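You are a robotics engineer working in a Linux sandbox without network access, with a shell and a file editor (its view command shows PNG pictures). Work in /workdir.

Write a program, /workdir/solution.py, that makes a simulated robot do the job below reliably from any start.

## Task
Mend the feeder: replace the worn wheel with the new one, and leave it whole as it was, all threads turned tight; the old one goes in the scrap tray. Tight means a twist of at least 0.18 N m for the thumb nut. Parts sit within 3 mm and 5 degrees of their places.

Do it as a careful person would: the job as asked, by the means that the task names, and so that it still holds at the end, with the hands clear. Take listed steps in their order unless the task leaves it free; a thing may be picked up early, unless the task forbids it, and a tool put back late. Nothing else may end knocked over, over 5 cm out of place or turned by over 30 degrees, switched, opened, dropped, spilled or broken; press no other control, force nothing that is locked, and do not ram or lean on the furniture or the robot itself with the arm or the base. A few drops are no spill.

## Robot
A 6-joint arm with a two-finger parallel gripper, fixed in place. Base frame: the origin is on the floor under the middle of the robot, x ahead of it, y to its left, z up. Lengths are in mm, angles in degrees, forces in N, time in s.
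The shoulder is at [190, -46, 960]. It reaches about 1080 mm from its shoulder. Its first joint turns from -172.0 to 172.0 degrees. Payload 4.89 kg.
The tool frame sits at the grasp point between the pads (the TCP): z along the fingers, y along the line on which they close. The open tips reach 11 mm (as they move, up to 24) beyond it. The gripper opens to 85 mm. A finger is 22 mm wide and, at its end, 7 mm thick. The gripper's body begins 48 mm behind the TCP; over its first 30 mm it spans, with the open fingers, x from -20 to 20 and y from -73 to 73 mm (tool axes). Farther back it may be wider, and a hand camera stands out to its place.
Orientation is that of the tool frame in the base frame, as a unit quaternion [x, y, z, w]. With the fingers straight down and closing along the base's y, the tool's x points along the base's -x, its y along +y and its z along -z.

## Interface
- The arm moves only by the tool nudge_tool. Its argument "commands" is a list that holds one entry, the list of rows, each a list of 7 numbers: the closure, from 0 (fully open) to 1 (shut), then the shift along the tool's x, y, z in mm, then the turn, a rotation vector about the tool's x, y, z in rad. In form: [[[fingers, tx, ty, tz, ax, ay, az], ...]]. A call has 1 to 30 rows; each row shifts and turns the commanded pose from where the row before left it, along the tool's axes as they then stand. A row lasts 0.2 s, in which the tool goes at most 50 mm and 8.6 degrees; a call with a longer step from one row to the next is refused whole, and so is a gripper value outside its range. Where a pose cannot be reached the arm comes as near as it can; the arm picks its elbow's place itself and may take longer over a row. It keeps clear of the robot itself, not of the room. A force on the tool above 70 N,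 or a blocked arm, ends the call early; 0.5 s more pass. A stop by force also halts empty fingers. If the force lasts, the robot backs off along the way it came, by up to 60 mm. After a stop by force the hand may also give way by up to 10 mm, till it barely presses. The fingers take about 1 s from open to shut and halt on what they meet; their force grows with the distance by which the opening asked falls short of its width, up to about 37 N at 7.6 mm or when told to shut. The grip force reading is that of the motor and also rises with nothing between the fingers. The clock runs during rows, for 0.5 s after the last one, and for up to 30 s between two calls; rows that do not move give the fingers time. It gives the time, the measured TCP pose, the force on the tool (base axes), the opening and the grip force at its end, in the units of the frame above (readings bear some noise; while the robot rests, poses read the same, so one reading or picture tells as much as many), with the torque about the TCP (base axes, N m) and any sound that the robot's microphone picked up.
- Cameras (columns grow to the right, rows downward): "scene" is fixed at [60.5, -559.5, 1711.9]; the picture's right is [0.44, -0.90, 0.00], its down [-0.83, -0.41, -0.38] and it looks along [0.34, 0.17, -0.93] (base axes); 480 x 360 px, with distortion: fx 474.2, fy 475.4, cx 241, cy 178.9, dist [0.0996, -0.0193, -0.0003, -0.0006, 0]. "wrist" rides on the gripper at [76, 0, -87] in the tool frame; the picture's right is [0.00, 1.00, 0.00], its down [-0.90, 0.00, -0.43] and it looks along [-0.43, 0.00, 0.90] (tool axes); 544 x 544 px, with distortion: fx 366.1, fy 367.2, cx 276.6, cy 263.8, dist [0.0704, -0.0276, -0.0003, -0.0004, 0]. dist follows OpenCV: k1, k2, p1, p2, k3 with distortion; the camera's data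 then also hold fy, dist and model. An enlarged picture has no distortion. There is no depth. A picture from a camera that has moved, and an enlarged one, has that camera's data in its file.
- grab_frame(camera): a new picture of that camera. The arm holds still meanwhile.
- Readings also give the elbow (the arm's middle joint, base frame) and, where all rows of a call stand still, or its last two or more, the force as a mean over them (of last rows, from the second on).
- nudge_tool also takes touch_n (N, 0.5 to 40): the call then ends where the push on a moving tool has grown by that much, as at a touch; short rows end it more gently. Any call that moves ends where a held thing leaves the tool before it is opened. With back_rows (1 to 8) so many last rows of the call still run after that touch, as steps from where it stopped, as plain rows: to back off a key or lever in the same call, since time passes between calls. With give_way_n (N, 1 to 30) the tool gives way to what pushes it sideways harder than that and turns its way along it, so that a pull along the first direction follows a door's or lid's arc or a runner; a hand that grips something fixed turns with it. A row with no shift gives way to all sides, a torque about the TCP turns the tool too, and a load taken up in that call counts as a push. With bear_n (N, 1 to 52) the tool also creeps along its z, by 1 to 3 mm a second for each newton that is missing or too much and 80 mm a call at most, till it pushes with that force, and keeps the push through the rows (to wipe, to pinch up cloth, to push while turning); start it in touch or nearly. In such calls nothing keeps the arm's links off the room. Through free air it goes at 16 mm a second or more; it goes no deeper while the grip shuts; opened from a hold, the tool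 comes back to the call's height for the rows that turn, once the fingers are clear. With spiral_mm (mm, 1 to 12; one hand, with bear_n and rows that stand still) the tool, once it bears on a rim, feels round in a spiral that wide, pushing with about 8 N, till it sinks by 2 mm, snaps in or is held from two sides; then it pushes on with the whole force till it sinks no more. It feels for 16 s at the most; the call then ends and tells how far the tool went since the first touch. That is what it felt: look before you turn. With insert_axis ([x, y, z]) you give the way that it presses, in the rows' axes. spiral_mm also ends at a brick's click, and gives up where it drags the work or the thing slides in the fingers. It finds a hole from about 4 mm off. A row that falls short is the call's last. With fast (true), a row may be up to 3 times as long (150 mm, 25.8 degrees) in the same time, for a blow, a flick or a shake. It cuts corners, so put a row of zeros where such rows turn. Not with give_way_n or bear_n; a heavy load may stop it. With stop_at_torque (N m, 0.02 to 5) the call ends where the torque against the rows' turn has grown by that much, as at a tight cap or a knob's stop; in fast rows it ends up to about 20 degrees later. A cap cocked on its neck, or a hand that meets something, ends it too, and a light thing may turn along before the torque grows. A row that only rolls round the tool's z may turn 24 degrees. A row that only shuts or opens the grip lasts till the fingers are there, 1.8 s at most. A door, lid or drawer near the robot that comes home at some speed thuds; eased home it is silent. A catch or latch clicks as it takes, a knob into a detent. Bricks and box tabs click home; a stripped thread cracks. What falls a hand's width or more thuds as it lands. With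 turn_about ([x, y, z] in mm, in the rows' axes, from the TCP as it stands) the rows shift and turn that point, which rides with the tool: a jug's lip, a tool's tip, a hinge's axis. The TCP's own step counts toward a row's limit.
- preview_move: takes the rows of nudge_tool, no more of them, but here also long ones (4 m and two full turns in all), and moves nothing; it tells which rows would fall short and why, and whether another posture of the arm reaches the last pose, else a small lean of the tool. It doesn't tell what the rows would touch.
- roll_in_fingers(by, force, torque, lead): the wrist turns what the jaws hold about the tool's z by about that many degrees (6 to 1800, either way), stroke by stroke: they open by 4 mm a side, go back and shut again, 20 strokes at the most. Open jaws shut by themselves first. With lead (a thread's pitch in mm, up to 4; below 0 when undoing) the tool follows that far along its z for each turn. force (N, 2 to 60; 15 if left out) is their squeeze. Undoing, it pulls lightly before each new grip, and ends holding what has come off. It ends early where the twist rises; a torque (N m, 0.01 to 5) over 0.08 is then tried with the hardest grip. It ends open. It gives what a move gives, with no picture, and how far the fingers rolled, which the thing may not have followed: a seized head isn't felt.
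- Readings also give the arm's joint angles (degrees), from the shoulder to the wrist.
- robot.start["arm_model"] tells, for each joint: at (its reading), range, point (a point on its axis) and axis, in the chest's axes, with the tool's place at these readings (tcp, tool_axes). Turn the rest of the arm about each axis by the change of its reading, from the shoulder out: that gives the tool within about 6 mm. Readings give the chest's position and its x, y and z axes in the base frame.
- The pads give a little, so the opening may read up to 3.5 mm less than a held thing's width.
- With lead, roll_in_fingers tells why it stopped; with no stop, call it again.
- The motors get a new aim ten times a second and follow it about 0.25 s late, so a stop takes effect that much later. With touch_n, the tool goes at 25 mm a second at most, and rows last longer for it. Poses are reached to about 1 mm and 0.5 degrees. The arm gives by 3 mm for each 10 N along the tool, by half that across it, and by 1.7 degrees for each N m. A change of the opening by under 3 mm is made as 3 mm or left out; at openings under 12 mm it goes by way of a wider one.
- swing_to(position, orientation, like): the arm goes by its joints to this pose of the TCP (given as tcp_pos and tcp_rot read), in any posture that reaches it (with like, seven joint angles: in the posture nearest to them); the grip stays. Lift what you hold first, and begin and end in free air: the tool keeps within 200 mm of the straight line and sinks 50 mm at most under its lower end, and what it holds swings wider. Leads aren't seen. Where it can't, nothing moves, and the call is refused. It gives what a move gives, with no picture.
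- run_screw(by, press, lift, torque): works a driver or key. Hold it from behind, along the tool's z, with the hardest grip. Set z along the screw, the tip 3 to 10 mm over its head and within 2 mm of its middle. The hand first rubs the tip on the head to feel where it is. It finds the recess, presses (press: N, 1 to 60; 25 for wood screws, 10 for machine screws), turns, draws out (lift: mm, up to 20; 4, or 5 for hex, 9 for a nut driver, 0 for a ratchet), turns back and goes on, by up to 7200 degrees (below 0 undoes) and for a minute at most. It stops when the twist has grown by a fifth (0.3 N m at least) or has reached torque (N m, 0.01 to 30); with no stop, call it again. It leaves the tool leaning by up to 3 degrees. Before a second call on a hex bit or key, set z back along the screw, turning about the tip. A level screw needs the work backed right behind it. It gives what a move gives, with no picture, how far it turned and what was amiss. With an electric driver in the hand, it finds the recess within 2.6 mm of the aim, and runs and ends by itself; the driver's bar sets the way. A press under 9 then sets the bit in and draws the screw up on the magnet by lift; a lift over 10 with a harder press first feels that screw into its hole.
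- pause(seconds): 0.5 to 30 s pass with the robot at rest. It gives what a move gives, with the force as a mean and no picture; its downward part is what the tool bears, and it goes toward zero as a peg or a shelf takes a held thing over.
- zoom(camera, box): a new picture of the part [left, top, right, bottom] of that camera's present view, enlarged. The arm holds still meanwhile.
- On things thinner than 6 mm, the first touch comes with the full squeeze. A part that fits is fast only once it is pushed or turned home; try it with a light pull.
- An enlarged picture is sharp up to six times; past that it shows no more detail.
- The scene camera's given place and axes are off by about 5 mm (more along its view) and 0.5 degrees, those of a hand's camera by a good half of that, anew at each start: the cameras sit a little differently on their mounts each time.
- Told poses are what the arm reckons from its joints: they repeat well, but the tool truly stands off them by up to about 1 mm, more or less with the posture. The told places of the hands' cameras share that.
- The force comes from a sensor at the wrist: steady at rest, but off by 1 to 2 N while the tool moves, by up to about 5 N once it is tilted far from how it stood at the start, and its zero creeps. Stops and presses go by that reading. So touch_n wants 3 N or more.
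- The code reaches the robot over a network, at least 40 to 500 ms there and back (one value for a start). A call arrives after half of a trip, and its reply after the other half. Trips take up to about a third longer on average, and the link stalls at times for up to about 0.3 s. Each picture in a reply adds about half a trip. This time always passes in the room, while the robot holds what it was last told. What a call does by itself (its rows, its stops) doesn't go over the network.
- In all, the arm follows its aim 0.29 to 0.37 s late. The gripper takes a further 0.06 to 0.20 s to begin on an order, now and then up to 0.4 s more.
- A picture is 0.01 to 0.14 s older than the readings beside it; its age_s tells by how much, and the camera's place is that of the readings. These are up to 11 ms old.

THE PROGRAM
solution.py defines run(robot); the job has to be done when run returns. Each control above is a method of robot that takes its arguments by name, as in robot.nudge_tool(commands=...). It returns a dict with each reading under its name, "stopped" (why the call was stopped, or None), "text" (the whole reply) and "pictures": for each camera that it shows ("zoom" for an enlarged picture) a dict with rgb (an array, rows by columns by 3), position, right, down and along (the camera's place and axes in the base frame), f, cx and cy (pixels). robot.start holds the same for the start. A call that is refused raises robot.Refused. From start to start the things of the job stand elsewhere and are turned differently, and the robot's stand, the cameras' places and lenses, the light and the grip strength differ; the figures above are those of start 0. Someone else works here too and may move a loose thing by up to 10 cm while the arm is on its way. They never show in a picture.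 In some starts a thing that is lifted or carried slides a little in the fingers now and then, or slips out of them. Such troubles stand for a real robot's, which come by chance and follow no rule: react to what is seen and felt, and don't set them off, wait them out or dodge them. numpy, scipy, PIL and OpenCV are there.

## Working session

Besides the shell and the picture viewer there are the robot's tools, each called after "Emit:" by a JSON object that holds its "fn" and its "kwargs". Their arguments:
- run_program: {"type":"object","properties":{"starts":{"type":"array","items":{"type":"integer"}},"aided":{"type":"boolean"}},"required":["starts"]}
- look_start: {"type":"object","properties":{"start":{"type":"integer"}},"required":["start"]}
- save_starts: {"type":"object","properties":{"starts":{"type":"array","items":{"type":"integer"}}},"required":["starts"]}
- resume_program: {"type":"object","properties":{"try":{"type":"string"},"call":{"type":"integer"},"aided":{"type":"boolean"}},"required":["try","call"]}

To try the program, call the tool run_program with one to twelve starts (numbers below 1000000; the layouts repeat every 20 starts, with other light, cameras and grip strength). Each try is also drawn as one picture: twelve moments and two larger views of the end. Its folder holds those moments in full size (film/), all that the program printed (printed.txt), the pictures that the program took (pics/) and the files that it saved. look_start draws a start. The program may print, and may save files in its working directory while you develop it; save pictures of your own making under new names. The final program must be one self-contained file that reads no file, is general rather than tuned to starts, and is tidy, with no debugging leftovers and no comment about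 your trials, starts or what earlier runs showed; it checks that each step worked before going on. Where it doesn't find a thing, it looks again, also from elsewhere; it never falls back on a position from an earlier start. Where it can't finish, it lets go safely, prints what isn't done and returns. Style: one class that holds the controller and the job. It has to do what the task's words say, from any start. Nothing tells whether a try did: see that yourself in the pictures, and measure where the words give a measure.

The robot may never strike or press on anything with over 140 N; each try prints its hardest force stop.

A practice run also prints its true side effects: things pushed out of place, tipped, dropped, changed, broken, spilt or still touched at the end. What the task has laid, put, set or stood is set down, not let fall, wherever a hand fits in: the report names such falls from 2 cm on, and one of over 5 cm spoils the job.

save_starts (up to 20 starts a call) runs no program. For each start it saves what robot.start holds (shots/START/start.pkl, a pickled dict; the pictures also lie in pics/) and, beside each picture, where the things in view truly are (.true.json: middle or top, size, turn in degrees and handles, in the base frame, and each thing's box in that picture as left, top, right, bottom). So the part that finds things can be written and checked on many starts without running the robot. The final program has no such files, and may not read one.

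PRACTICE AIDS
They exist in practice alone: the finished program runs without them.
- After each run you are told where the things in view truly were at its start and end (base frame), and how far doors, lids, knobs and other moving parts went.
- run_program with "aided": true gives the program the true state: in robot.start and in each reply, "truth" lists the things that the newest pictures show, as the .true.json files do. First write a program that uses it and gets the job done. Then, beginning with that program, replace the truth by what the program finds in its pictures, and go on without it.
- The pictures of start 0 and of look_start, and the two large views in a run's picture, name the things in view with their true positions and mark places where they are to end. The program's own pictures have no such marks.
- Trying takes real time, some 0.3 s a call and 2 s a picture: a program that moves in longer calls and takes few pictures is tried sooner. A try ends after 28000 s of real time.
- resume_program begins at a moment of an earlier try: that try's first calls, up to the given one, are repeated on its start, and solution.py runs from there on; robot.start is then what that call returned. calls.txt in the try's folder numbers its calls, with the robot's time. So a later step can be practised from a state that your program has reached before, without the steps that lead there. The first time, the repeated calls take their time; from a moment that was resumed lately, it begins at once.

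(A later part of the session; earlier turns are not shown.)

```bash
cd /workdir; cat src/20_vision.py
```

```text
    # ------------------------------------------------------------------ pictures

    def as_view(self, picture, on_hand=True):
        """A picture with its camera's data. The hand camera's pose is reckoned from the tool's, so
        that what it shows lies in the frame in which the arm is moved."""
        told = self.robot.start["pictures"]["wrist"] if on_hand else picture
        left, _, right = np.linalg.svd(np.array([told["right"], told["down"], told["along"]], float).T)
        view = Record(rgb=np.asarray(picture["rgb"], np.float32), place=np.array(told["position"], float),
                      axes=left @ right, focal=np.array([picture["f"], picture.get("fy", picture["f"])]),
                      middle=np.array([picture["cx"], picture["cy"]]),
                      dist=np.array(picture.get("dist", np.zeros(5)), float), on_hand=on_hand,
                      tcp=self.hand_place(), tool=self.hand_turn(), clear=np.ones(picture["rgb"].shape[:2], np.uint8))
        if on_hand:
            moved = view.tool @ Rotation.from_quat(self.robot.start["tcp_rot"]).as_matrix().T
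            view.place = view.tcp + moved @ (view.place - self.robot.start["tcp_pos"])
            view.axes = moved @ view.axes
        return view

    def look(self, camera="wrist"):
        self.rest(1)
        view = self.as_view(self.robot.grab_frame(camera=camera)["pictures"][camera], camera == "wrist")
        if view.on_hand:
            view.clear -= self.silhouette(view, [view.tcp + solid @ view.tool.T for solid in self.hand_solids()])
        return view

    def look_closely(self, point, radius):
        """An enlarged picture of a point's surroundings."""
        self.rest(1)
        view = self.as_view(self.robot.start["pictures"]["wrist"])
        half = radius * view.focal[0] / np.linalg.norm(point - view.place)
        middle = np.clip(self.project(view, point), half, np.array(view.rgb.shape[1::-1]) - half)
        box = [int(edge) for edge in np.r_[middle - half, middle + half]]
        return self.as_view(self.robot.zoom(camera="wrist", box=box)["pictures"]["zoom"])

    def camera(self, view):
        """Where a view's camera truly is, and its axes."""
        if not view.on_hand:
            return view.place, view.axes
        skew = Rotation.from_rotvec(view.tool @ self.mount_error[3:]).as_matrix()
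        return view.place + view.tool @ self.mount_error[:3], skew @ view.axes

    @staticmethod
    def distort(view, rays):
        k1, k2, p1, p2, k3 = view.dist
        x, y = rays[..., 0], rays[..., 1]
        r2 = np.minimum(x * x + y * y, 1.5)
        radial = 1.0 + r2 * (k1 + r2 * (k2 + r2 * k3))
        return np.stack([x * radial + 2 * p1 * x * y + p2 * (r2 + 2 * x * x),
                         y * radial + 2 * p2 * x * y + p1 * (r2 + 2 * y * y)], -1)

    def project(self, view, points):
        place, axes = self.camera(view)
        local = (points - place) @ axes
        rays = np.clip(local[..., :2] / np.maximum(local[..., 2:], 1e-3), -5.0, 5.0)
        return self.distort(view, rays) * view.focal + view.middle

    def meet(self, view, pixels, origin, normal=UP):
        """The points where the rays through pixels meet a plane."""
        place, axes = self.camera(view)
        seen = (pixels - view.middle) / view.focal
        rays = seen
        for _ in range(6):
            rays = rays + seen - self.distort(view, rays)
        rays = np.concatenate([rays, np.ones_like(rays[..., :1])], -1) @ axes.T
        return place + rays * (((origin - place) @ normal) / (rays @ normal))[..., None]

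    @staticmethod
    def sample(image, pixels):
        pixels = pixels.astype(np.float32)
        return cv2.remap(image, pixels[..., 0], pixels[..., 1], cv2.INTER_LINEAR, borderMode=cv2.BORDER_REPLICATE)

    def silhouette(self, view, solids):
        """The pixels of a view that convex solids, each given by its corners, cover."""
        covered = np.zeros_like(view.clear)
        for solid in solids:
            cv2.fillConvexPoly(covered, cv2.convexHull(np.round(self.project(view, solid)).astype(np.int32)), 1)
        return covered

    @staticmethod
    def box(xs, ys, zs):
        return np.array([(x, y, z) for x in xs for y in ys for z in zs], float)

    @staticmethod
    def disc(width):
        return cv2.getStructuringElement(cv2.MORPH_ELLIPSE, (int(width) | 1,) * 2)

    def hand_solids(self):
        """What the hand camera sees of the hand and its load, with a margin, in the tool frame."""
        inner, tip = self.now["opening"] / 2.0 - 2.0, self.tip_reach(self.now["opening"]) + 3.0
        solids = [np.array([(x, side * y, z) for x in (-14.0, 14.0) for y, z in corners])
                  for side in (-1.0, 1.0)
                  for corners in ([(inner, tip), (inner + 16, tip), (inner + 30, tip - 42), (inner, tip - 42)],
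                                  [(inner, tip - 34), (inner + 30, tip - 30), (80, -38), (80, -70), (12, -70)])]
        solids.append(self.box((-22.0, 22.0), (-45.0, 45.0), (-48.0, -70.0)))
        if self.held:
            sides = [np.array([-1.0, 1.0]) * (size / 2.0 + 5.0) for size in (self.held.length, self.held.width)]
            solids.append(self.hold.offset + self.box(*sides, (-5.0, self.held.height + 6.0)))
        return solids

    @staticmethod
    def tip_reach(opening):
        """How far the finger tips reach beyond the TCP."""
        return np.interp(opening, [0.0, 20.0, 40.0, 60.0, 85.0], [TIP_REACH, 23.8, 22.3, 19.0, 11.0])

    @staticmethod
    def in_picture(view, pixels):
        return np.all((pixels > 2.0) & (pixels < np.array(view.clear.shape[::-1]) - 3.0), -1)

    def plan_view(self, view, middle, half, cell):
        """A view redrawn from straight above on the level plane through middle."""
        steps = np.arange(-round(half / cell), round(half / cell) + 1) * cell
        points = middle + np.stack([*np.meshgrid(steps, steps), np.zeros((len(steps), len(steps)))], -1)
        pixels = self.project(view, points)
        seen = (self.sample(view.clear, pixels) > 0) & self.in_picture(view, pixels)
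        return Record(rgb=self.sample(view.rgb, pixels), seen=seen, points=points, cell=cell)

    @staticmethod
    def tints(rgb):
        """The logarithms of red and of blue over green, which shade leaves much as they are."""
        light = np.log(rgb + 4.0)
        return light[..., 0] - light[..., 1], light[..., 2] - light[..., 1]

    def colour_mask(self, rgb, colour):
        red, blue = self.tints(cv2.GaussianBlur(rgb, (0, 0), 0.7))
        if colour == "blue":
            usual = self.bench_tints if self.bench_tints is not None else (np.median(red), np.median(blue))
            return (blue - red > usual[1] - usual[0] + 0.4) & (blue > usual[1] + 0.15) & (rgb[..., 2] > 30)
        if colour == "orange":
            return (red > 0.4) & (red < 1.1) & (blue < -0.7) & (rgb[..., 0] > 50)
        return (red > 0.7) & (red + blue > 0.3) & (rgb[..., 0] > 35)

    # ------------------------------------------------------------------ outlines

    @staticmethod
    def outline(part, bore_only=False):
        """The edges of a part's top face: points in its plane, their outward normals, the group of
        edges that each belongs to (0 for the rims of holes) and how ill-defined the edge is there."""
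        def circle(along, width, outward):
            angles = np.linspace(0.0, 2.0 * np.pi, int(width * 4), endpoint=False)
            normals = np.c_[np.cos(angles), np.sin(angles)]
            return np.c_[normals * width / 2.0 + [along, 0.0], normals * outward]

        holes, edges = [circle(0.0, part.bore, -1.0)], []
        if part is COVER:
            half_length, half_width = (np.array([part.length, part.width]) - part.rounding) / 2.0
            for side in (-1.0, 1.0):
                holes.append(circle(side * STUD_OFFSET, part.stud_bore, -1.0))
                edges.append([(x * half_length, side * half_width, 0.0, side) for x in np.linspace(-0.95, 0.95, 50)])
                edges.append([(side * half_length, y * half_width, side, 0.0) for y in np.linspace(-0.85, 0.85, 24)])
        elif not bore_only:
            edges.append(circle(0.0, part.face, 1.0))
        both = np.vstack(holes + edges)
        outer = np.arange(len(both)) >= len(np.vstack(holes))
        return Record(points=both[:, :2], normals=both[:, 2:], group=outer.astype(int), rounding=part.rounding * outer)

    @staticmethod
    def drawn(curves, eye, rounding):
        """The outline that curves, each given as points and whether they are in sight, have from an
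        eye; drawn in the level plane through the origin."""
        points, normals, groups = [], [], []
        for group, (curve, in_sight) in enumerate(curves):
            flat = ((curve * eye[2] - curve[:, 2:] * eye) / (eye[2] - curve[:, 2:]))[:, :2]
            along = np.gradient(flat, axis=0)
            points.append(flat[in_sight])
            normals.append((along[:, ::-1] * [1.0, -1.0] / np.linalg.norm(along, axis=1, keepdims=True))[in_sight])
            groups.append(np.full(len(points[-1]), group))
        group = np.concatenate(groups)
        return Record(points=np.vstack(points), normals=np.vstack(normals), group=group,
                      rounding=np.full(len(group), rounding))

    @staticmethod
    def ring(width, spacing):
        angles = np.arange(0.0, 2.0 * np.pi, 2.0 * spacing / width)
        return width / 2.0 * np.c_[np.cos(angles), np.sin(angles)]

    def inverted_outline(self, view, nut, top):
        """The edges of a nut that stands on its head: the bore, the collar and the head's rim."""
        rims = [(self.ring(width, 0.8), z) for width, z in ((nut.bore, 0.0), (COLLAR_WIDTH, 0.0), (nut.face, -nut.collar))]
        return self.drawn([(np.insert(rim, 2, z, 1), slice(None)) for rim, z in rims], view.place - top, nut.rounding)

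    def lying_outline(self, view, part, centre, yaw, knurled=False):
        """The edges in sight of a ring that lies on its side, its foot pointing along yaw. The centre is
        that of the part without its collar."""
        eye = self.spin(yaw).T @ (view.place - centre)
        half = (part.height - part.collar) / 2.0
        drums = [(-half, half, part.width)] + [(half, half + part.collar, COLLAR_WIDTH)] * bool(part.collar)
        curves = [np.insert(self.ring(part.bore, 1.2), 0, x, 1) for x in (-half, half + part.collar)]
        for first, last, width in drums:
            curves += [np.insert(self.ring(width, 1.2), 0, x, 1) for x in (first, last) if x != half or first < 0.0]
            ridges = np.arange(-45.0, 46.0, 15.0) if knurled and first < 0.0 else []
            for angle in np.arctan2(eye[2], eye[1]) + np.radians([-90.0, *ridges, 90.0]):
                side = width / 2.0 * np.array([np.cos(angle), np.sin(angle)])
                curves.append(np.linspace(np.r_[first + 0.8, side], np.r_[last - 0.8, side], int(last - first) + 2))

        def in_sight(curve):
            rays = curve[:, None] + np.arange(0.5, 26.0, 0.5)[:, None] * eye / np.linalg.norm(eye)
            return ~np.any([(rays[..., 0] > first) & (rays[..., 0] < last)
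                            & (np.hypot(rays[..., 1], rays[..., 2]) < width / 2.0 - 0.01)
                            for first, last, width in drums], (0, 2))

        return self.drawn([(curve, in_sight(curve)) for curve in curves], eye, 0.1 + 1.5 * part.rounding)

    def match(self, plan, outlines):
        """For each outline, given with its yaw, and each cell of a plan view: how well the edges around
        the cell run along that outline (-1 to 1)."""
        light = cv2.GaussianBlur(np.sqrt(plan.rgb + 4.0), (0, 0), 0.9)
        dy, dx = np.gradient(light, axis=(0, 1))
        weight = (plan.seen / ((dx * dx + dy * dy).sum(2) + 0.01)).astype(np.float32)
        fields = [weight * field.sum(2) for field in (dx * dx - dy * dy, 2.0 * dx * dy)]
        scores = np.zeros((len(outlines), *weight.shape), np.float32)
        for score, (outline, yaw) in zip(scores, outlines):
            turn = self.spin(yaw)[:2, :2]
            columns, rows = np.round(turn @ outline.points.T / plan.cell).astype(int)
            reach = max(np.abs(columns).max(), np.abs(rows).max())
            x, y = turn @ outline.normals.T
            for field, wanted in zip(fields, (x * x - y * y, 2.0 * x * y)):
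                kernel = np.zeros((2 * reach + 1, 2 * reach + 1), np.float32)
                np.add.at(kernel, (rows + reach, columns + reach), wanted / len(wanted))
                score += cv2.filter2D(field, -1, kernel, borderType=cv2.BORDER_CONSTANT)
        return scores

    def likely_places(self, view, outlines, near, radius, least_score=0.25):
        """The places, within radius of a point and at its height, whose edges run most like one of
        the outlines; the best first."""
        size = np.linalg.norm(outlines[0][0].points, axis=1).max()
        cell = max(0.3, radius / 400.0, 0.8 * np.linalg.norm(near - view.place) / view.focal[0])
        plan = self.plan_view(view, near, radius + size + 2.0, cell)
        scores = self.match(plan, outlines)
        score = scores.max(0) * (np.linalg.norm(plan.points - near, axis=2) <= radius)
        peaks = np.argwhere((score == ndimage.maximum_filter(score, int(min(size, 12.0) / cell))) & (score > least_score))
        return [(plan.points[row, column], *outlines[np.argmax(scores[:, row, column])])
                for row, column in sorted(peaks, key=lambda peak: -score[tuple(peak)])]

    def edge_pixels(self, view, outline, centre, turn, reach):
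        """The pixel of the sharpest colour step within reach of each point of an outline, and
        whether there is a clear step at all."""
        steps = np.linspace(-1.6 * reach, 1.6 * reach, 49)
        pixel_size = np.linalg.norm(centre - view.place) / view.focal[0]

        def pixels_at(shifts):
            flat = outline.points[:, None] + shifts[..., None] * outline.normals[:, None]
            return self.project(view, centre + flat @ turn[:, :2].T)

        blur = max(0.6 * pixel_size, 0.08) / (steps[1] - steps[0])
        profile = self.sample(cv2.GaussianBlur(view.rgb, (0, 0), 0.7), pixels_at(steps[None, :]))
        slope = np.linalg.norm(ndimage.gaussian_filter1d(profile, blur, 1, order=1, mode="nearest"), axis=2) * blur
        best = np.argmax(slope * (np.abs(steps) <= reach) * (1.0 - 0.4 * (steps / reach) ** 2), 1)
        each = np.arange(len(best))
        for _ in range(3):
            best = np.clip(best - 1 + np.argmax([slope[each, best + k] for k in (-1, 0, 1)], 0), 2, len(steps) - 3)
        before, peak, after = (slope[each, best + k] for k in (-1, 0, 1))
        fraction = 0.5 * (after - before) / np.maximum(2.0 * peak - before - after, 1e-6)
        found = pixels_at((steps[best] + np.clip(fraction, -0.5, 0.5) * (steps[1] - steps[0]))[:, None])[:, 0]
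        return found, self.in_picture(view, found) & (peak > 0.8) & (peak >= np.maximum(before, after))

    def edge_misses(self, view, pixels, outline, centre, turn):
        """How far the edges found at pixels lie outside an outline."""
        flat = (self.meet(view, pixels, centre, turn[:, 2]) - centre) @ turn[:, :2]
        return ((flat - outline.points) * outline.normals).sum(1)

    def fit_outline(self, view, outline, pose, slack):
        """Fits an outline to a view. pose gives its centre and axes for a set of changes, which are
        expected to be about as large as slack. The fit's share tells how much of the outline was
        found, and its least share how much of the worst group of edges."""
        changes, slack = np.zeros(len(slack)), np.array(slack)
        pixel_size = np.linalg.norm(pose(changes)[0] - view.place) / view.focal[0]
        for reach in (2.0, 1.2, 0.7, 0.6):
            pixels, clear = self.edge_pixels(view, outline, *pose(changes),
                                             max(reach + outline.rounding.max(), 2.0 * pixel_size))
            blur = np.hypot(max(0.25 * pixel_size, 0.12 * reach), outline.rounding)

            def misses(trial):
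                return self.edge_misses(view, pixels, outline, *pose(trial)) * clear / blur

            changes = least_squares(lambda trial: np.r_[misses(trial), trial / slack], changes,
                                    loss="cauchy", x_scale=slack, max_nfev=15).x
        found = clear & (np.abs(misses(changes)) < 2.5)
        centre, turn = pose(changes)
        return Record(centre=centre, turn=turn, yaw=np.degrees(np.arctan2(turn[1, 0], turn[0, 0])), changes=changes,
                      view=view, outline=outline, pixels=pixels, found=found, share=found.mean(),
                      least_share=min(found[outline.group == group].mean() for group in np.unique(outline.group)))

    def fit_face(self, view, start, outline, yaw, depth_slack=4.0, tilt_slack=0.01):
        """Fits an outline that lies about level; its height follows from its size in the picture."""
        ray = start - self.camera(view)[0]

        def pose(changes):
            tilt = Rotation.from_rotvec(np.r_[changes[4:], 0.0], degrees=True).as_matrix()
            return start + np.r_[changes[:2], 0.0] + changes[2] * ray / ray[2], tilt @ self.spin(yaw + changes[3])

        return self.fit_outline(view, outline, pose, [3.0, 3.0, depth_slack, 4.0, tilt_slack, tilt_slack])
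```

```bash
cd /workdir; cat src/30_feeder.py
```

```text
    # ------------------------------------------------------------------ finding the feeder

    def patches(self, view, mask, height):
        """The patches of a mask, taken to lie at a height, each with the rectangle around it."""
        labels, _ = ndimage.label(mask & (view.clear > 0))
        found = []
        for index, box in enumerate(ndimage.find_objects(labels), 1):
            pixels = np.argwhere(labels[box] == index)[:, ::-1] + [box[1].start, box[0].start]
            if len(pixels) >= 25:
                flat = self.meet(view, pixels.astype(float), height * UP)[:, :2]
                middle, size, yaw = cv2.minAreaRect(flat.astype(np.float32))
                found.append(Record(centre=np.r_[middle, height], yaw=yaw + (90.0 if size[1] > size[0] else 0.0),
                                    length=max(size), width=min(size), pixels=pixels))
        return found

    def blue_plates(self, view, height):
        """Blue patches of about the cover's size."""
        return [patch for patch in self.patches(view, self.colour_mask(view.rgb, "blue"), height)
                if 50.0 < patch.length < 190.0 and 15.0 < patch.width < 100.0]

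    def feeder_guesses(self, view):
        """Places in a view that look like the feeder, the likeliest first. Its drawings on the
        leaflet look much the same, but they are smaller and have bright paper all round."""
        orange = self.colour_mask(view.rgb, "orange")
        guesses = []
        for plate in self.blue_plates(view, self.bench + COVER.seat + COVER.height):
            middle = plate.pixels.mean(0)
            size = COVER.length * view.focal[0] / np.linalg.norm(plate.centre - view.place)
            rows, columns = np.indices(orange.shape)
            distance = np.hypot(columns - middle[0], rows - middle[1]) / size
            if orange[distance < 0.7].mean() > 0.01 and 420.0 < np.linalg.norm(plate.centre[:2]) < 1150.0:
                around = view.rgb[(distance > 0.8) & (distance < 1.3)].mean(1)
                paper = np.percentile(around, 35) / np.percentile(view.rgb.mean(2), 97)
                guesses.append((paper + abs(np.log(plate.length / COVER.length)), plate))
        return [plate for _, plate in sorted(guesses, key=lambda guess: guess[0])]

    def overlook(self, point, height=SURVEY_HEIGHT, turn=0.0):
        """A picture of a point's surroundings, from above it or from as near as the arm gets. The camera
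        stands on the robot's side of the point, or turned round it by so much."""
        bearing = self.bearing(point)
        for yaw, back in [(bearing + turn, 0)] + [(bearing, back) for back in range(0, 700, 25)]:
            place = np.r_[point[:2], self.bench + height] - back * self.heading(yaw)
            lean = min(np.degrees(np.arctan2(0.6 * back, height + 90.0)), 30.0)
            place[2] += max(0.0, 15.0 - self.headroom(place, yaw, lean, margin=10))
            place[2] = min(place[2], self.bench + SURVEY_HEIGHT)
            if self.posture(place, yaw, lean) is not None:
                self.travel(place, yaw, lean)
                break
        view = self.look()
        if self.map:
            self.chart(view)
        return view

    def stud(self, side, height=0.0):
        """A point on the axis of the stud on one side (-1 or 1), or of the shaft (0)."""
        return np.r_[self.feeder.centre[:2], self.bench + height] + side * STUD_OFFSET * self.heading(self.feeder.yaw)

    def find_nuts(self, view, centre, yaw, radius):
        """The rims of both nuts' bores on a feeder near a place, or None."""
        cell = max(0.4, 0.8 * np.linalg.norm(centre - view.place) / view.focal[0])
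        plan = self.plan_view(view, centre, radius + 75.0, cell)
        score = self.match(plan, [(self.outline(NUT), 0.0)])[0]
        near = np.linalg.norm(plan.points - centre, axis=2) <= radius
        best = (-1.0,)
        for turn in np.arange(-12.0, 12.1, 1.0):
            for scale in (0.96, 0.98, 1.0, 1.02, 1.04):
                arm = scale * STUD_OFFSET * self.heading(yaw + turn)
                cells = np.round(arm[1::-1] / cell).astype(int)
                both = np.minimum(np.roll(score, cells, (0, 1)), np.roll(score, -cells, (0, 1))) * near
                if both.max() > best[0]:
                    best = (both.max(), plan.points[np.unravel_index(np.argmax(both), both.shape)], arm)
        faces = [self.fit_face(view, best[1] + side * best[2], self.outline(NUT), 0.0) for side in (-1.0, 1.0)]
        if best[0] < 0.25 or min(face.share for face in faces) < 0.45:
            return None
        starts = [self.meet(view, self.project(view, face.centre), centre) for face in faces]
        return [self.fit_face(view, start, self.outline(NUT, bore_only=True), 0.0) for start in starts]

    def try_feeder(self, guess):
        """Looks whether a guess is the feeder; if so, notes where it stands."""
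        view = self.overlook(guess.centre)
        top = self.bench + NUT.seat + NUT.height
        for plate in self.feeder_guesses(view):
            if abs(plate.length - COVER.length) < 18.0:
                fits = self.find_nuts(view, np.r_[plate.centre[:2], top], plate.yaw, 25.0)
                if fits:
                    across = fits[1].centre - fits[0].centre
                    self.feeder = Record(centre=np.r_[(fits[0].centre + fits[1].centre)[:2] / 2.0, top],
                                         yaw=np.degrees(np.arctan2(across[1], across[0])))
                    if (self.feeder.yaw - self.bearing(plate.centre)) % 360.0 < 180.0:
                        self.feeder.yaw += 180.0
                    self.feeder.facing = self.unwound(plate.centre, self.feeder.yaw + 90.0)
                    return True
        return False

    def locate_feeder(self):
        self.open_to(FULL_OPENING)
        self.move_to_height(max(self.hand_place()[2], self.bench + SURVEY_HEIGHT))
        for _ in range(2):
            if any(self.try_feeder(guess) for guess in self.feeder_guesses(self.look("scene"))[:6]):
                return
        start = self.bearing(self.hand_place())
        for bearing in sorted(range(-120, 121, 30), key=lambda angle: abs(angle - start)):
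            view = self.overlook(680.0 * self.heading(bearing))
            if any(self.try_feeder(guess) for guess in self.feeder_guesses(view)[:2]):
                return
        raise RuntimeError("the feeder was not found")

    def measure_feeder(self):
        """Finds the studs and the hand camera's true seat from several views of the nuts. Such
        views leave the height open, so a finger tip feels for that."""
        sights = []
        for turn, above in ((0.0, 170.0), (0.0, 55.0), (-90.0, 60.0), (-140.0, 110.0), (90.0, 60.0), (140.0, 110.0)):
            place, yaw = self.feeder.centre + above * UP, self.feeder.facing + turn
            if self.posture(place, yaw) is not None:
                self.travel(place, yaw)
                bores = self.find_nuts(self.look(), self.feeder.centre, self.feeder.yaw, 22.0)
                sights += [(turn, side, bore) for side, bore in zip((-1.0, 1.0), bores or []) if bore.share > 0.6]
        if len({turn for turn, _, _ in sights}) < 3:
            raise InterruptedError("the nuts were not seen from enough sides")
        self.adjust(sights, height_slack=30.0)
        self.open_to(0.0)
        self.travel(self.stud(1.0, NUT.seat + NUT.height + TIP_REACH + 16.0), self.feeder.facing)
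        if self.move_to_height(self.hand_place()[2] - 32.0, step=1.5, touch_n=3.0):
            raise InterruptedError("the nut was not felt where it was seen")
        self.rest(3)
        self.feeder.centre[2] = self.hand_place()[2] - TIP_REACH
        self.adjust(sights, height_slack=0.01)
        self.move_to_height(self.bench + CLEAR_HEIGHT)

    def adjust(self, sights, height_slack):
        """Fits the feeder's pose and the camera's seat to the rims of the nuts' bores as they were seen."""
        centre, yaw = self.feeder.centre.copy(), self.feeder.yaw
        slack = np.r_[[5.0] * 3, [0.007] * 3, 30.0, 30.0, height_slack, 10.0]

        def misses(changes):
            self.mount_error = changes[:6]
            offsets = []
            for _, side, bore in sights:
                nut = centre + changes[6:9] + side * STUD_OFFSET * self.heading(yaw + changes[9])
                outside = self.edge_misses(bore.view, bore.pixels, bore.outline, nut, bore.turn)
                shift_and_size = np.c_[bore.outline.normals, np.ones(len(outside))]
                offsets.append(np.linalg.lstsq(shift_and_size[bore.found], outside[bore.found], rcond=None)[0])
            return np.array(offsets)[:, :2].ravel()

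        changes = least_squares(lambda trial: np.r_[misses(trial) / 0.2, trial / slack],
                                np.r_[self.mount_error, np.zeros(4)], x_scale=slack, loss="soft_l1").x
        if np.percentile(np.abs(misses(changes)), 75) > 0.5:
            raise InterruptedError("the views of the feeder do not agree")
        self.feeder.centre, self.feeder.yaw = centre + changes[6:9], yaw + changes[9]
        self.feeder.facing += changes[9]
        self.bench = self.feeder.centre[2] - NUT.seat - NUT.height
```

```bash
cd /workdir; cat src/40_bench.py
```

```text
    # ------------------------------------------------------------------ the bench

    @staticmethod
    def seat_box(part):
        middle = part.side * STUD_OFFSET
        return ((middle - part.length / 2.0, middle + part.length / 2.0), (-part.width / 2.0, part.width / 2.0),
                part.seat + part.height)

    def feeder_boxes(self):
        return FEEDER_BOXES + [self.seat_box(part) for part in self.fitted]

    def over_box(self, points, box, margin=0.0):
        """Whether points lie over one of the feeder's boxes."""
        local = ((points - self.stud(0)) @ self.spin(self.feeder.yaw))[..., :2]
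        lows, highs = np.transpose(box[:2])
        return np.all((local >= lows - margin) & (local <= highs + margin), -1)

    def feeder_solids(self, margin):
        wider = np.array([-margin, margin])
        return [self.stud(0) + self.box(along + wider, across + wider, (0.0, height + margin)) @ self.spin(self.feeder.yaw).T
                for along, across, height in self.feeder_boxes()]

    def start_map(self):
        """Learns the bench's colour around the feeder and begins the map."""
        view = self.overlook(self.feeder.centre)
        plan = self.plan_view(view, self.stud(0), MAP_REACH, MAP_CELL)
        distance = np.linalg.norm(plan.points - self.stud(0), axis=2)
        red, blue = self.tints(cv2.blur(plan.rgb, (3, 3))[plan.seen & (distance > 90.0) & (distance < 160.0)])
        bluer = blue - red > np.percentile(blue - red, 30)
        self.bench_tints = np.median(red[bluer]), np.median(blue[bluer])
        self.map = Record(points=plan.points, ground=np.full(distance.shape, UNKNOWN), heights={}, inland=None)
        self.chart(view)

    def bench_mask(self, view):
        """The pixels that show bare bench, which is bluer than all else but the cover."""
        red, blue = self.tints(cv2.GaussianBlur(view.rgb, (0, 0), 1.2))
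        return ((blue - red > self.bench_tints[1] - self.bench_tints[0] - 0.14) & (blue > self.bench_tints[1] - 0.35)
                & ~ndimage.binary_dilation(self.colour_mask(view.rgb, "blue"), iterations=2))

    def chart(self, view, leave_out=()):
        """Enters a view into the map. Solids that are left out count as bare bench."""
        bare = self.bench_mask(view) | (self.silhouette(view, leave_out) > 0)
        low = self.colour_mask(view.rgb, "red") | self.colour_mask(view.rgb, "blue")
        hidden = self.silhouette(view, self.feeder_solids(3.0)) | (1 - view.clear)
        pixels = self.project(view, self.map.points)
        seen = self.in_picture(view, pixels) & (self.sample(hidden, pixels) == 0)
        seen &= np.linalg.norm(self.map.points - view.place, axis=2) < 1.6 * (view.place[2] - self.bench)
        bare, low = (self.sample(mask.astype(np.float32), pixels) > 0.5 for mask in (bare, low))
        self.map.ground[seen] = np.where(bare, FREE, np.where(low, LOW, UNKNOWN))[seen]
        self.map.heights = {}

    def heights(self, margin=0):
        """How high things may stand within margin of each cell of the map. Behind the feeder, a large
        unknown thing is taken to rise from its edge as steeply as the leaflet does, and far from the feeder
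        to be tall throughout; before the feeder, such an area is the floor beyond the bench."""
        if not self.map.heights:
            feeder = np.max([box[2] * self.over_box(self.map.points, box) for box in self.feeder_boxes()], 0)
            labels, _ = ndimage.label(self.map.ground != UNKNOWN)
            specks = (np.bincount(labels.ravel()) < 1500)[labels]
            unknown = ndimage.grey_opening(((self.map.ground == UNKNOWN) | specks) & (feeder == 0), 2)
            depth = ndimage.distance_transform_edt(unknown) * MAP_CELL
            away = self.map.points - self.stud(0)
            foreign = (depth > 24.0) & (np.linalg.norm(away, axis=2) > OWN_GROUND)
            foreign = ndimage.distance_transform_edt(~foreign) * MAP_CELL < 50.0
            others = np.where(foreign, TALLEST, 2.2 * depth + np.where(depth > 18.0, 10.0, -30.0))
            others = np.minimum(others, 4.0 * away @ self.heading(self.feeder.facing) + 100.0)
            others = np.clip(others, TRAY.height, TALLEST) * (unknown | (self.map.ground == LOW))
            self.map.heights[0] = np.where(feeder > 0, feeder, others)
            self.map.inland = ndimage.distance_transform_edt(depth < 60.0) * MAP_CELL
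        if margin not in self.map.heights:
            self.map.heights[margin] = cv2.dilate(self.map.heights[0], self.disc(2.0 * margin / MAP_CELL))
        return self.map.heights[margin]

    def cells(self, points):
        """The rows and columns of the map's cells under points."""
        index = np.round((points - self.map.points[0, 0])[..., :2] / MAP_CELL).astype(int)
        return tuple(np.moveaxis(np.clip(index, 0, len(self.map.points) - 1), -1, 0)[::-1])

    def headroom(self, place, yaw, lean=0.0, opening=None, margin=6, floor=0.0):
        """By how much the hand and the wrist stay over what stands within margin of them, and over floor.
        With no opening given, the hand is taken as it is now, with its load."""
        if self.map is None:
            return np.inf

        def slab(length, width, z, x=0.0):
            return self.box(x + np.linspace(-length, length, int(length / 3.0) + 2),
                            np.linspace(-width, width, int(width / 3.0) + 2), [z])

        loaded = self.held and opening is None
        opening = self.now["opening"] if opening is None else opening
        half, tip = opening / 2.0, self.tip_reach(opening)
        fingers = [(11.0, half, tip), (11.0, half + 7.0, tip), (11.0, half + 12.0, tip - 24.0),
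                   (14.0, half + 21.0, tip - 35.0), (14.0, half + 31.0, tip - 44.0), (20.0, half + 8.0, tip - 42.0)]
        hand = [self.box(np.linspace(-x, x, 7), (-y, y), [z]) for x, y, z in fingers]
        hand += [slab(14.0, 58.0, tip - 72.0), slab(20.0, 70.0, tip - 90.0), slab(36.0, 26.0, -66.0),
                 slab(22.0, 20.0, -76.0, x=78.0), slab(42.0, 42.0, -120.0), slab(45.0, 45.0, -180.0)]
        if loaded:
            underside = slab(self.held.length / 2.0, self.held.width / 2.0, -self.hold.rise)
            hand.append(self.hold.offset + underside @ self.attitude(0.0, self.hold.lean))
        turn, arm = self.attitude(yaw, lean), self.spin(self.bearing(place))
        wrist, link = -242.0 * turn[:, 2], np.cross(arm[:, 1], turn[:, 2])
        forearm = wrist + 100.0 * link / np.linalg.norm(link) - 65.0 * arm[:, 1]
        points = place + np.vstack([np.vstack(hand) @ turn.T, wrist + slab(55.0, 55.0, -62.0) @ arm.T,
                                    forearm + slab(55.0, 120.0, -62.0) @ arm.T])
        return np.min(points[:, 2] - self.bench - np.maximum(self.heights(margin)[self.cells(points)], floor))

    def stances(self, point, offset, lean, yaws, opening):
        """The poses in reach that bring a point of the tool frame to a place, with how crowded the
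        hand is in each."""
        found = []
        for yaw in yaws:
            yaw = self.unwound(point, yaw)
            place = point - self.attitude(yaw, lean) @ offset
            above = np.r_[place[:2], max(place[2], self.bench + CLEAR_HEIGHT)]
            if self.posture(place, yaw, lean) is not None and self.posture(above, yaw, lean) is not None:
                crowding = sum(weight * np.clip(-1.0 - self.headroom(place, yaw, lean, opening, margin), 0.0, 30.0)
                               for margin, weight in ((0, 4.0), (4, 1.0), (10, 0.3)))
                crowding += sum(50.0 for failed in self.failed_stances if np.linalg.norm(failed.place - place) < 5.0
                                and abs(failed.yaw - yaw) < 20.0 and failed.lean == lean)
                found.append(Record(place=place, yaw=yaw, lean=lean, crowding=crowding))
        return found

    def free_spots(self, part):
        """Places on the bench with room for a part: near the feeder, and away from the bench's edges."""
        room = ndimage.distance_transform_edt(self.heights() == 0) * MAP_CELL - part.length / 2.0
        away = self.map.points - self.stud(0)
        stretch = np.linalg.norm(self.map.points[..., :2], axis=2) - np.linalg.norm(self.stud(0)[:2])
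        score = (np.minimum(room, 36.0) + 0.15 * np.minimum(self.map.inland, 220.0) - 0.25 * np.linalg.norm(away, axis=2)
                 - 0.1 * np.maximum(stretch, 0.0) - 0.15 * np.maximum(-away @ self.heading(self.feeder.facing), 0.0))
        score, room, points = score[::5, ::5], room[::5, ::5], self.map.points[::5, ::5]
        return points[room > 15.0][np.argsort(-score[room > 15.0])]

    # ------------------------------------------------------------------ finding loose things

    def viewpoints(self, name):
        """Points to look at, and from what height: where a thing was last, then all round the feeder."""
        if name in self.last_seen:
            yield self.last_seen[name].centre, CLOSE_HEIGHT
            yield self.last_seen[name].centre, SURVEY_HEIGHT
        for behind, aside in ((-110.0, 0.0), (-40.0, 170.0), (70.0, 0.0), (-40.0, -170.0),
                              (90.0, -130.0), (90.0, 130.0), (0.0, 330.0), (-180.0, 200.0), (-180.0, -200.0)):
            yield self.stud(0) + self.spin(self.feeder.facing) @ [behind, aside, 0.0], SURVEY_HEIGHT

    def tray_in(self, view):
        for patch in self.patches(view, self.colour_mask(view.rgb, "red"), self.bench + TRAY.height):
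            if abs(patch.length - TRAY.length) < 10.0 and abs(patch.width - TRAY.width) < 10.0:
                self.last_seen[TRAY.name] = patch
                return patch
        return None

    def find_tray(self):
        for point, height in self.viewpoints(TRAY.name):
            tray = self.tray_in(self.overlook(point, height))
            if tray:
                return tray
        raise RuntimeError("the scrap tray was not found")

    def in_tray(self, place):
        tray = self.last_seen.get(TRAY.name)
        return tray is not None and np.all(np.abs((place - tray.centre) @ self.spin(tray.yaw))[:2]
                                           < [TRAY.length / 2.0 - 6.0, TRAY.width / 2.0 - 6.0])

    def ledges(self):
        """The level faces of the feeder that a part may come to rest on, the highest first."""
        return ([self.seat_box(COVER)] if COVER in self.fitted else []) + [DECK, BASE_PLATE]

    def resting_place(self, view, point, height):
        """Where a thing seen in the direction of a point is, if it is at a height over what bears it."""
        pixel = self.project(view, point)
        for ledge in self.ledges():
            place = self.meet(view, pixel, (self.bench + ledge[2] + height) * UP)
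            if self.over_box(place, ledge):
                return place
        place = self.meet(view, pixel, (self.bench + TRAY.floor + height) * UP)
        return place if self.in_tray(place) else self.meet(view, pixel, (self.bench + height) * UP)

    def has_colour(self, view, points, colour):
        """Whether most of these points have a colour in a view, or are too bright to tell."""
        rgb = np.median(self.sample(view.rgb, self.project(view, points[None]))[0], 0)
        red, blue = np.array(self.tints(rgb)) - self.bench_tints
        if blue - red > 0.4:
            return colour == "blue"
        if rgb.max() > 240.0:
            return colour != "blue"
        if blue > -0.5 and red < 0.55:
            return colour == "grey"
        return colour == ("brass" if red + 0.1 * blue < 0.28 else "brown")

    def faces_in(self, view, part, near, radius, least_share):
        """Fits of a part's top face in the directions within radius of a point, the best first. The face
        is taken to lie level at the point's height unless another pose fits clearly better."""
        outline = self.outline(part)
        if part is COVER:
            starts = [(plate.centre, outline, plate.yaw) for plate in self.blue_plates(view, near[2])
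                      if np.linalg.norm(plate.centre - near) < radius + 10.0]
            starts = [start for centre, _, yaw in starts for start in self.likely_places(
                view, [(outline, yaw + turn) for turn in range(-4, 5)], centre, 10.0)[:1]] + starts
        else:
            starts = self.likely_places(view, [(outline, 0.0)], near, radius, 0.35)[:8]
        fits = []
        for start in starts:
            level, free = self.fit_face(view, *start, 0.3), self.fit_face(view, *start, tilt_slack=1.5)
            fit = free if free.share > level.share + 0.12 else level
            face = fit.centre + 0.75 * outline.points[outline.group > 0] @ fit.turn[:, :2].T
            if fit.least_share > least_share and fit.turn[2, 2] > 0.85 and self.has_colour(view, face, part.colour):
                fits.append(fit)
        return sorted(fits, key=lambda fit: -fit.share)

    def lying_in(self, view, part, near, radius):
        """Fits of a ring that lies on its side within radius of a point, the best first."""
        is_nut = part in NUTS
        outlines = [(self.lying_outline(view, part, near, yaw, knurled=is_nut), yaw)
                    for yaw in np.arange(0.0, 360.0 if is_nut else 180.0, 6.0)]
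        fits = [self.fit_face(view, centre, self.lying_outline(view, part, centre, yaw), yaw, 0.01)
                for centre, _, yaw in self.likely_places(view, outlines, near, radius, 0.47 if is_nut else 0.68)[:4]]
        return [fit for fit in fits if fit.share > 0.6
                and self.has_colour(view, fit.centre + 0.5 * fit.outline.points @ fit.turn[:, :2].T, part.colour)]

    def inverted_in(self, view, nut, near, radius):
        """Fits of a nut that stands on its head within radius of a point, the best first."""
        starts = self.likely_places(view, [(self.inverted_outline(view, nut, near), 0.0)], near, radius, 0.66)
        fits = [self.fit_face(view, top, self.inverted_outline(view, nut, top), 0.0, 0.3) for top, _, _ in starts[:2]]
        return [fit for fit in fits if fit.share > 0.6]

    def is_another(self, part, place):
        """Whether a place is taken by another part that looks much like this one."""
        alike = [other for other in (*NUTS, WORN_WHEEL, NEW_WHEEL)
                 if other is not part and abs(other.width - part.width) < 3.0]
        taken = [self.stud(other.side) if other in self.fitted else self.last_seen[other.name].centre
                 for other in alike if other in self.fitted or other.name in self.last_seen]
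        return any(np.linalg.norm((other - place)[:2]) < 8.0 for other in taken)

    def poses_in(self, view, part, near, radius, least_share):
        """The ways in which a view shows a part within radius of a point where its top may be. Each has a
        centre and that centre's rise over the ground: the middle of an upright part's top, else of its
        widest stretch."""
        if part in NUTS:
            for fit in self.inverted_in(view, part, near, radius):
                rise = (part.height - part.collar) / 2.0
                yield Record(pose=INVERTED, centre=fit.centre + (rise - part.height) * UP, rise=rise, yaw=0.0)
        for fit in self.faces_in(view, part, near, radius, least_share):
            if -6.0 < fit.centre[2] - near[2] < 20.0:
                yield Record(pose=UPRIGHT, centre=fit.centre, rise=part.height, yaw=fit.yaw)
        if part is not COVER:
            for fit in self.lying_in(view, part, self.resting_place(view, near, part.face / 2.0), radius):
                yield Record(pose=LYING, centre=fit.centre, rise=part.face / 2.0, yaw=fit.yaw)

    def inspect(self, part, near, radius, least_share=0.5):
        """Looks closely for a part near a point."""
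        view = self.look_closely(near, radius + 0.7 * part.length)
        return next((found for found in self.poses_in(view, part, near, radius, least_share)
                     if not self.is_another(part, found.centre)), None)

    def specks(self, view):
        """The middles of the small things that a view shows on the bench and in the tray."""
        known = self.bench_mask(view) | self.colour_mask(view.rgb, "red") | self.colour_mask(view.rgb, "blue")
        things = (~known).astype(np.uint8)
        scale = view.focal[0] / (view.place[2] - self.bench)

        def wider_than(width):
            return cv2.morphologyEx(things, cv2.MORPH_OPEN, self.disc(width * scale))

        things &= 1 - (cv2.dilate(wider_than(44.0), np.ones((3, 3))) | self.silhouette(view, self.feeder_solids(3.0)))
        return [patch.centre for patch in self.patches(view, wider_than(6.0) > 0, self.bench + 10.0)
                if 11.0 < patch.length < 60.0]

    def sightings(self, view, part):
        """Places in a view where a part's top may be: those that look like it, then other small things."""
        last = self.last_seen[part.name].centre if part.name in self.last_seen else self.stud(0)
        below = np.r_[view.tcp[:2], self.bench + part.height]
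        likely = []
        for fit in self.faces_in(view, part, below, view.place[2] - self.bench, 0.4):
            place = self.resting_place(view, fit.centre, part.height)
            if abs(fit.centre[2] - place[2]) < 0.05 * np.linalg.norm(place - view.place):
                likely.append(place)
        taken = [seen.centre for name, seen in self.last_seen.items() if name not in (part.name, TRAY.name)]
        others = [] if part is COVER else [
            self.resting_place(view, speck, part.height) for speck in self.specks(view)
            if all(np.linalg.norm((speck - place)[:2]) > 14.0 for place in taken + likely)]
        return [place for places in (likely, others)
                for place in sorted(places, key=lambda place: np.linalg.norm((place - last)[:2]))
                if not self.is_another(part, place)
                and (self.heights()[self.cells(place)] < 60.0 or self.over_box(place, DECK))]

    def sightings_on_feeder(self, part):
        """Places on the feeder where a part may have come to rest."""
        self.overlook(self.stud(0) + 60.0 * self.heading(self.feeder.facing), CLOSE_HEIGHT + 30.0)
        places = []
        for ledge in self.ledges():
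            near = self.stud(0, ledge[2] + part.height)
            view = self.look_closely(near, 85.0)
            places += [self.resting_place(view, found.centre, part.height)
                       for found in self.poses_in(view, part, near, 75.0, 0.4)]
        return [place for place in places if not self.is_another(part, place)]

    def all_sightings(self, part):
        for count, (point, height) in enumerate(self.viewpoints(part.name)):
            yield from self.sightings(self.overlook(point, height), part)[:4]
            if count == 1:
                yield from self.sightings_on_feeder(part)[:4]

    def find(self, part):
        """Finds a loose part, and leaves the hand over it. A place that showed nothing is looked at again
        from other sides, in case the feeder hid it."""
        in_vain = []
        for place in self.all_sightings(part):
            looks = sum(np.linalg.norm((place - other)[:2]) < 10.0 for other in in_vain)
            if looks > 2:
                continue
            view = self.overlook(place, max(CLOSE_HEIGHT, place[2] - self.bench + 110.0), (0.0, -110.0, 110.0)[looks])
            found = self.inspect(part, place, 14.0)
            if found:
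                if part is COVER and part.name in self.last_seen:
                    found.yaw += 180.0 * round((self.last_seen[part.name].yaw - found.yaw) / 180.0)
                self.last_seen[part.name] = found
                outline, lying = self.outline(part), found.pose == LYING
                rim = (outline.points + (3.0 + 3.0 * lying) * outline.normals) @ self.spin(found.yaw)[:, :2].T
                foot = found.centre - found.rise * UP + rim
                self.chart(view, [np.vstack([foot, foot + (part.width if lying else part.height) * UP])])
                return found
            in_vain.append(place)
        raise RuntimeError(f"the {part.name} was not found")

    def on_its_seat(self, part, rise=0.0):
        """Looks, from two sides if need be, whether a part sits in the feeder that far over its seat."""
        top = self.stud(part.side, part.seat + part.height + rise)
        for turn in (0.0, -40.0):
            self.travel(np.r_[top[:2], max(top[2] + 70.0, self.bench + CLEAR_HEIGHT)], self.feeder.facing + turn)
            view = self.look_closely(top, 6.0 + 0.7 * part.length)
            if any(np.linalg.norm(fit.centre - top) < 2.0 and fit.turn[2, 2] > np.cos(np.radians(4.0))
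                   for fit in self.faces_in(view, part, top, 6.0, 0.15 if part is COVER else 0.3)):
                return True
        return False
```

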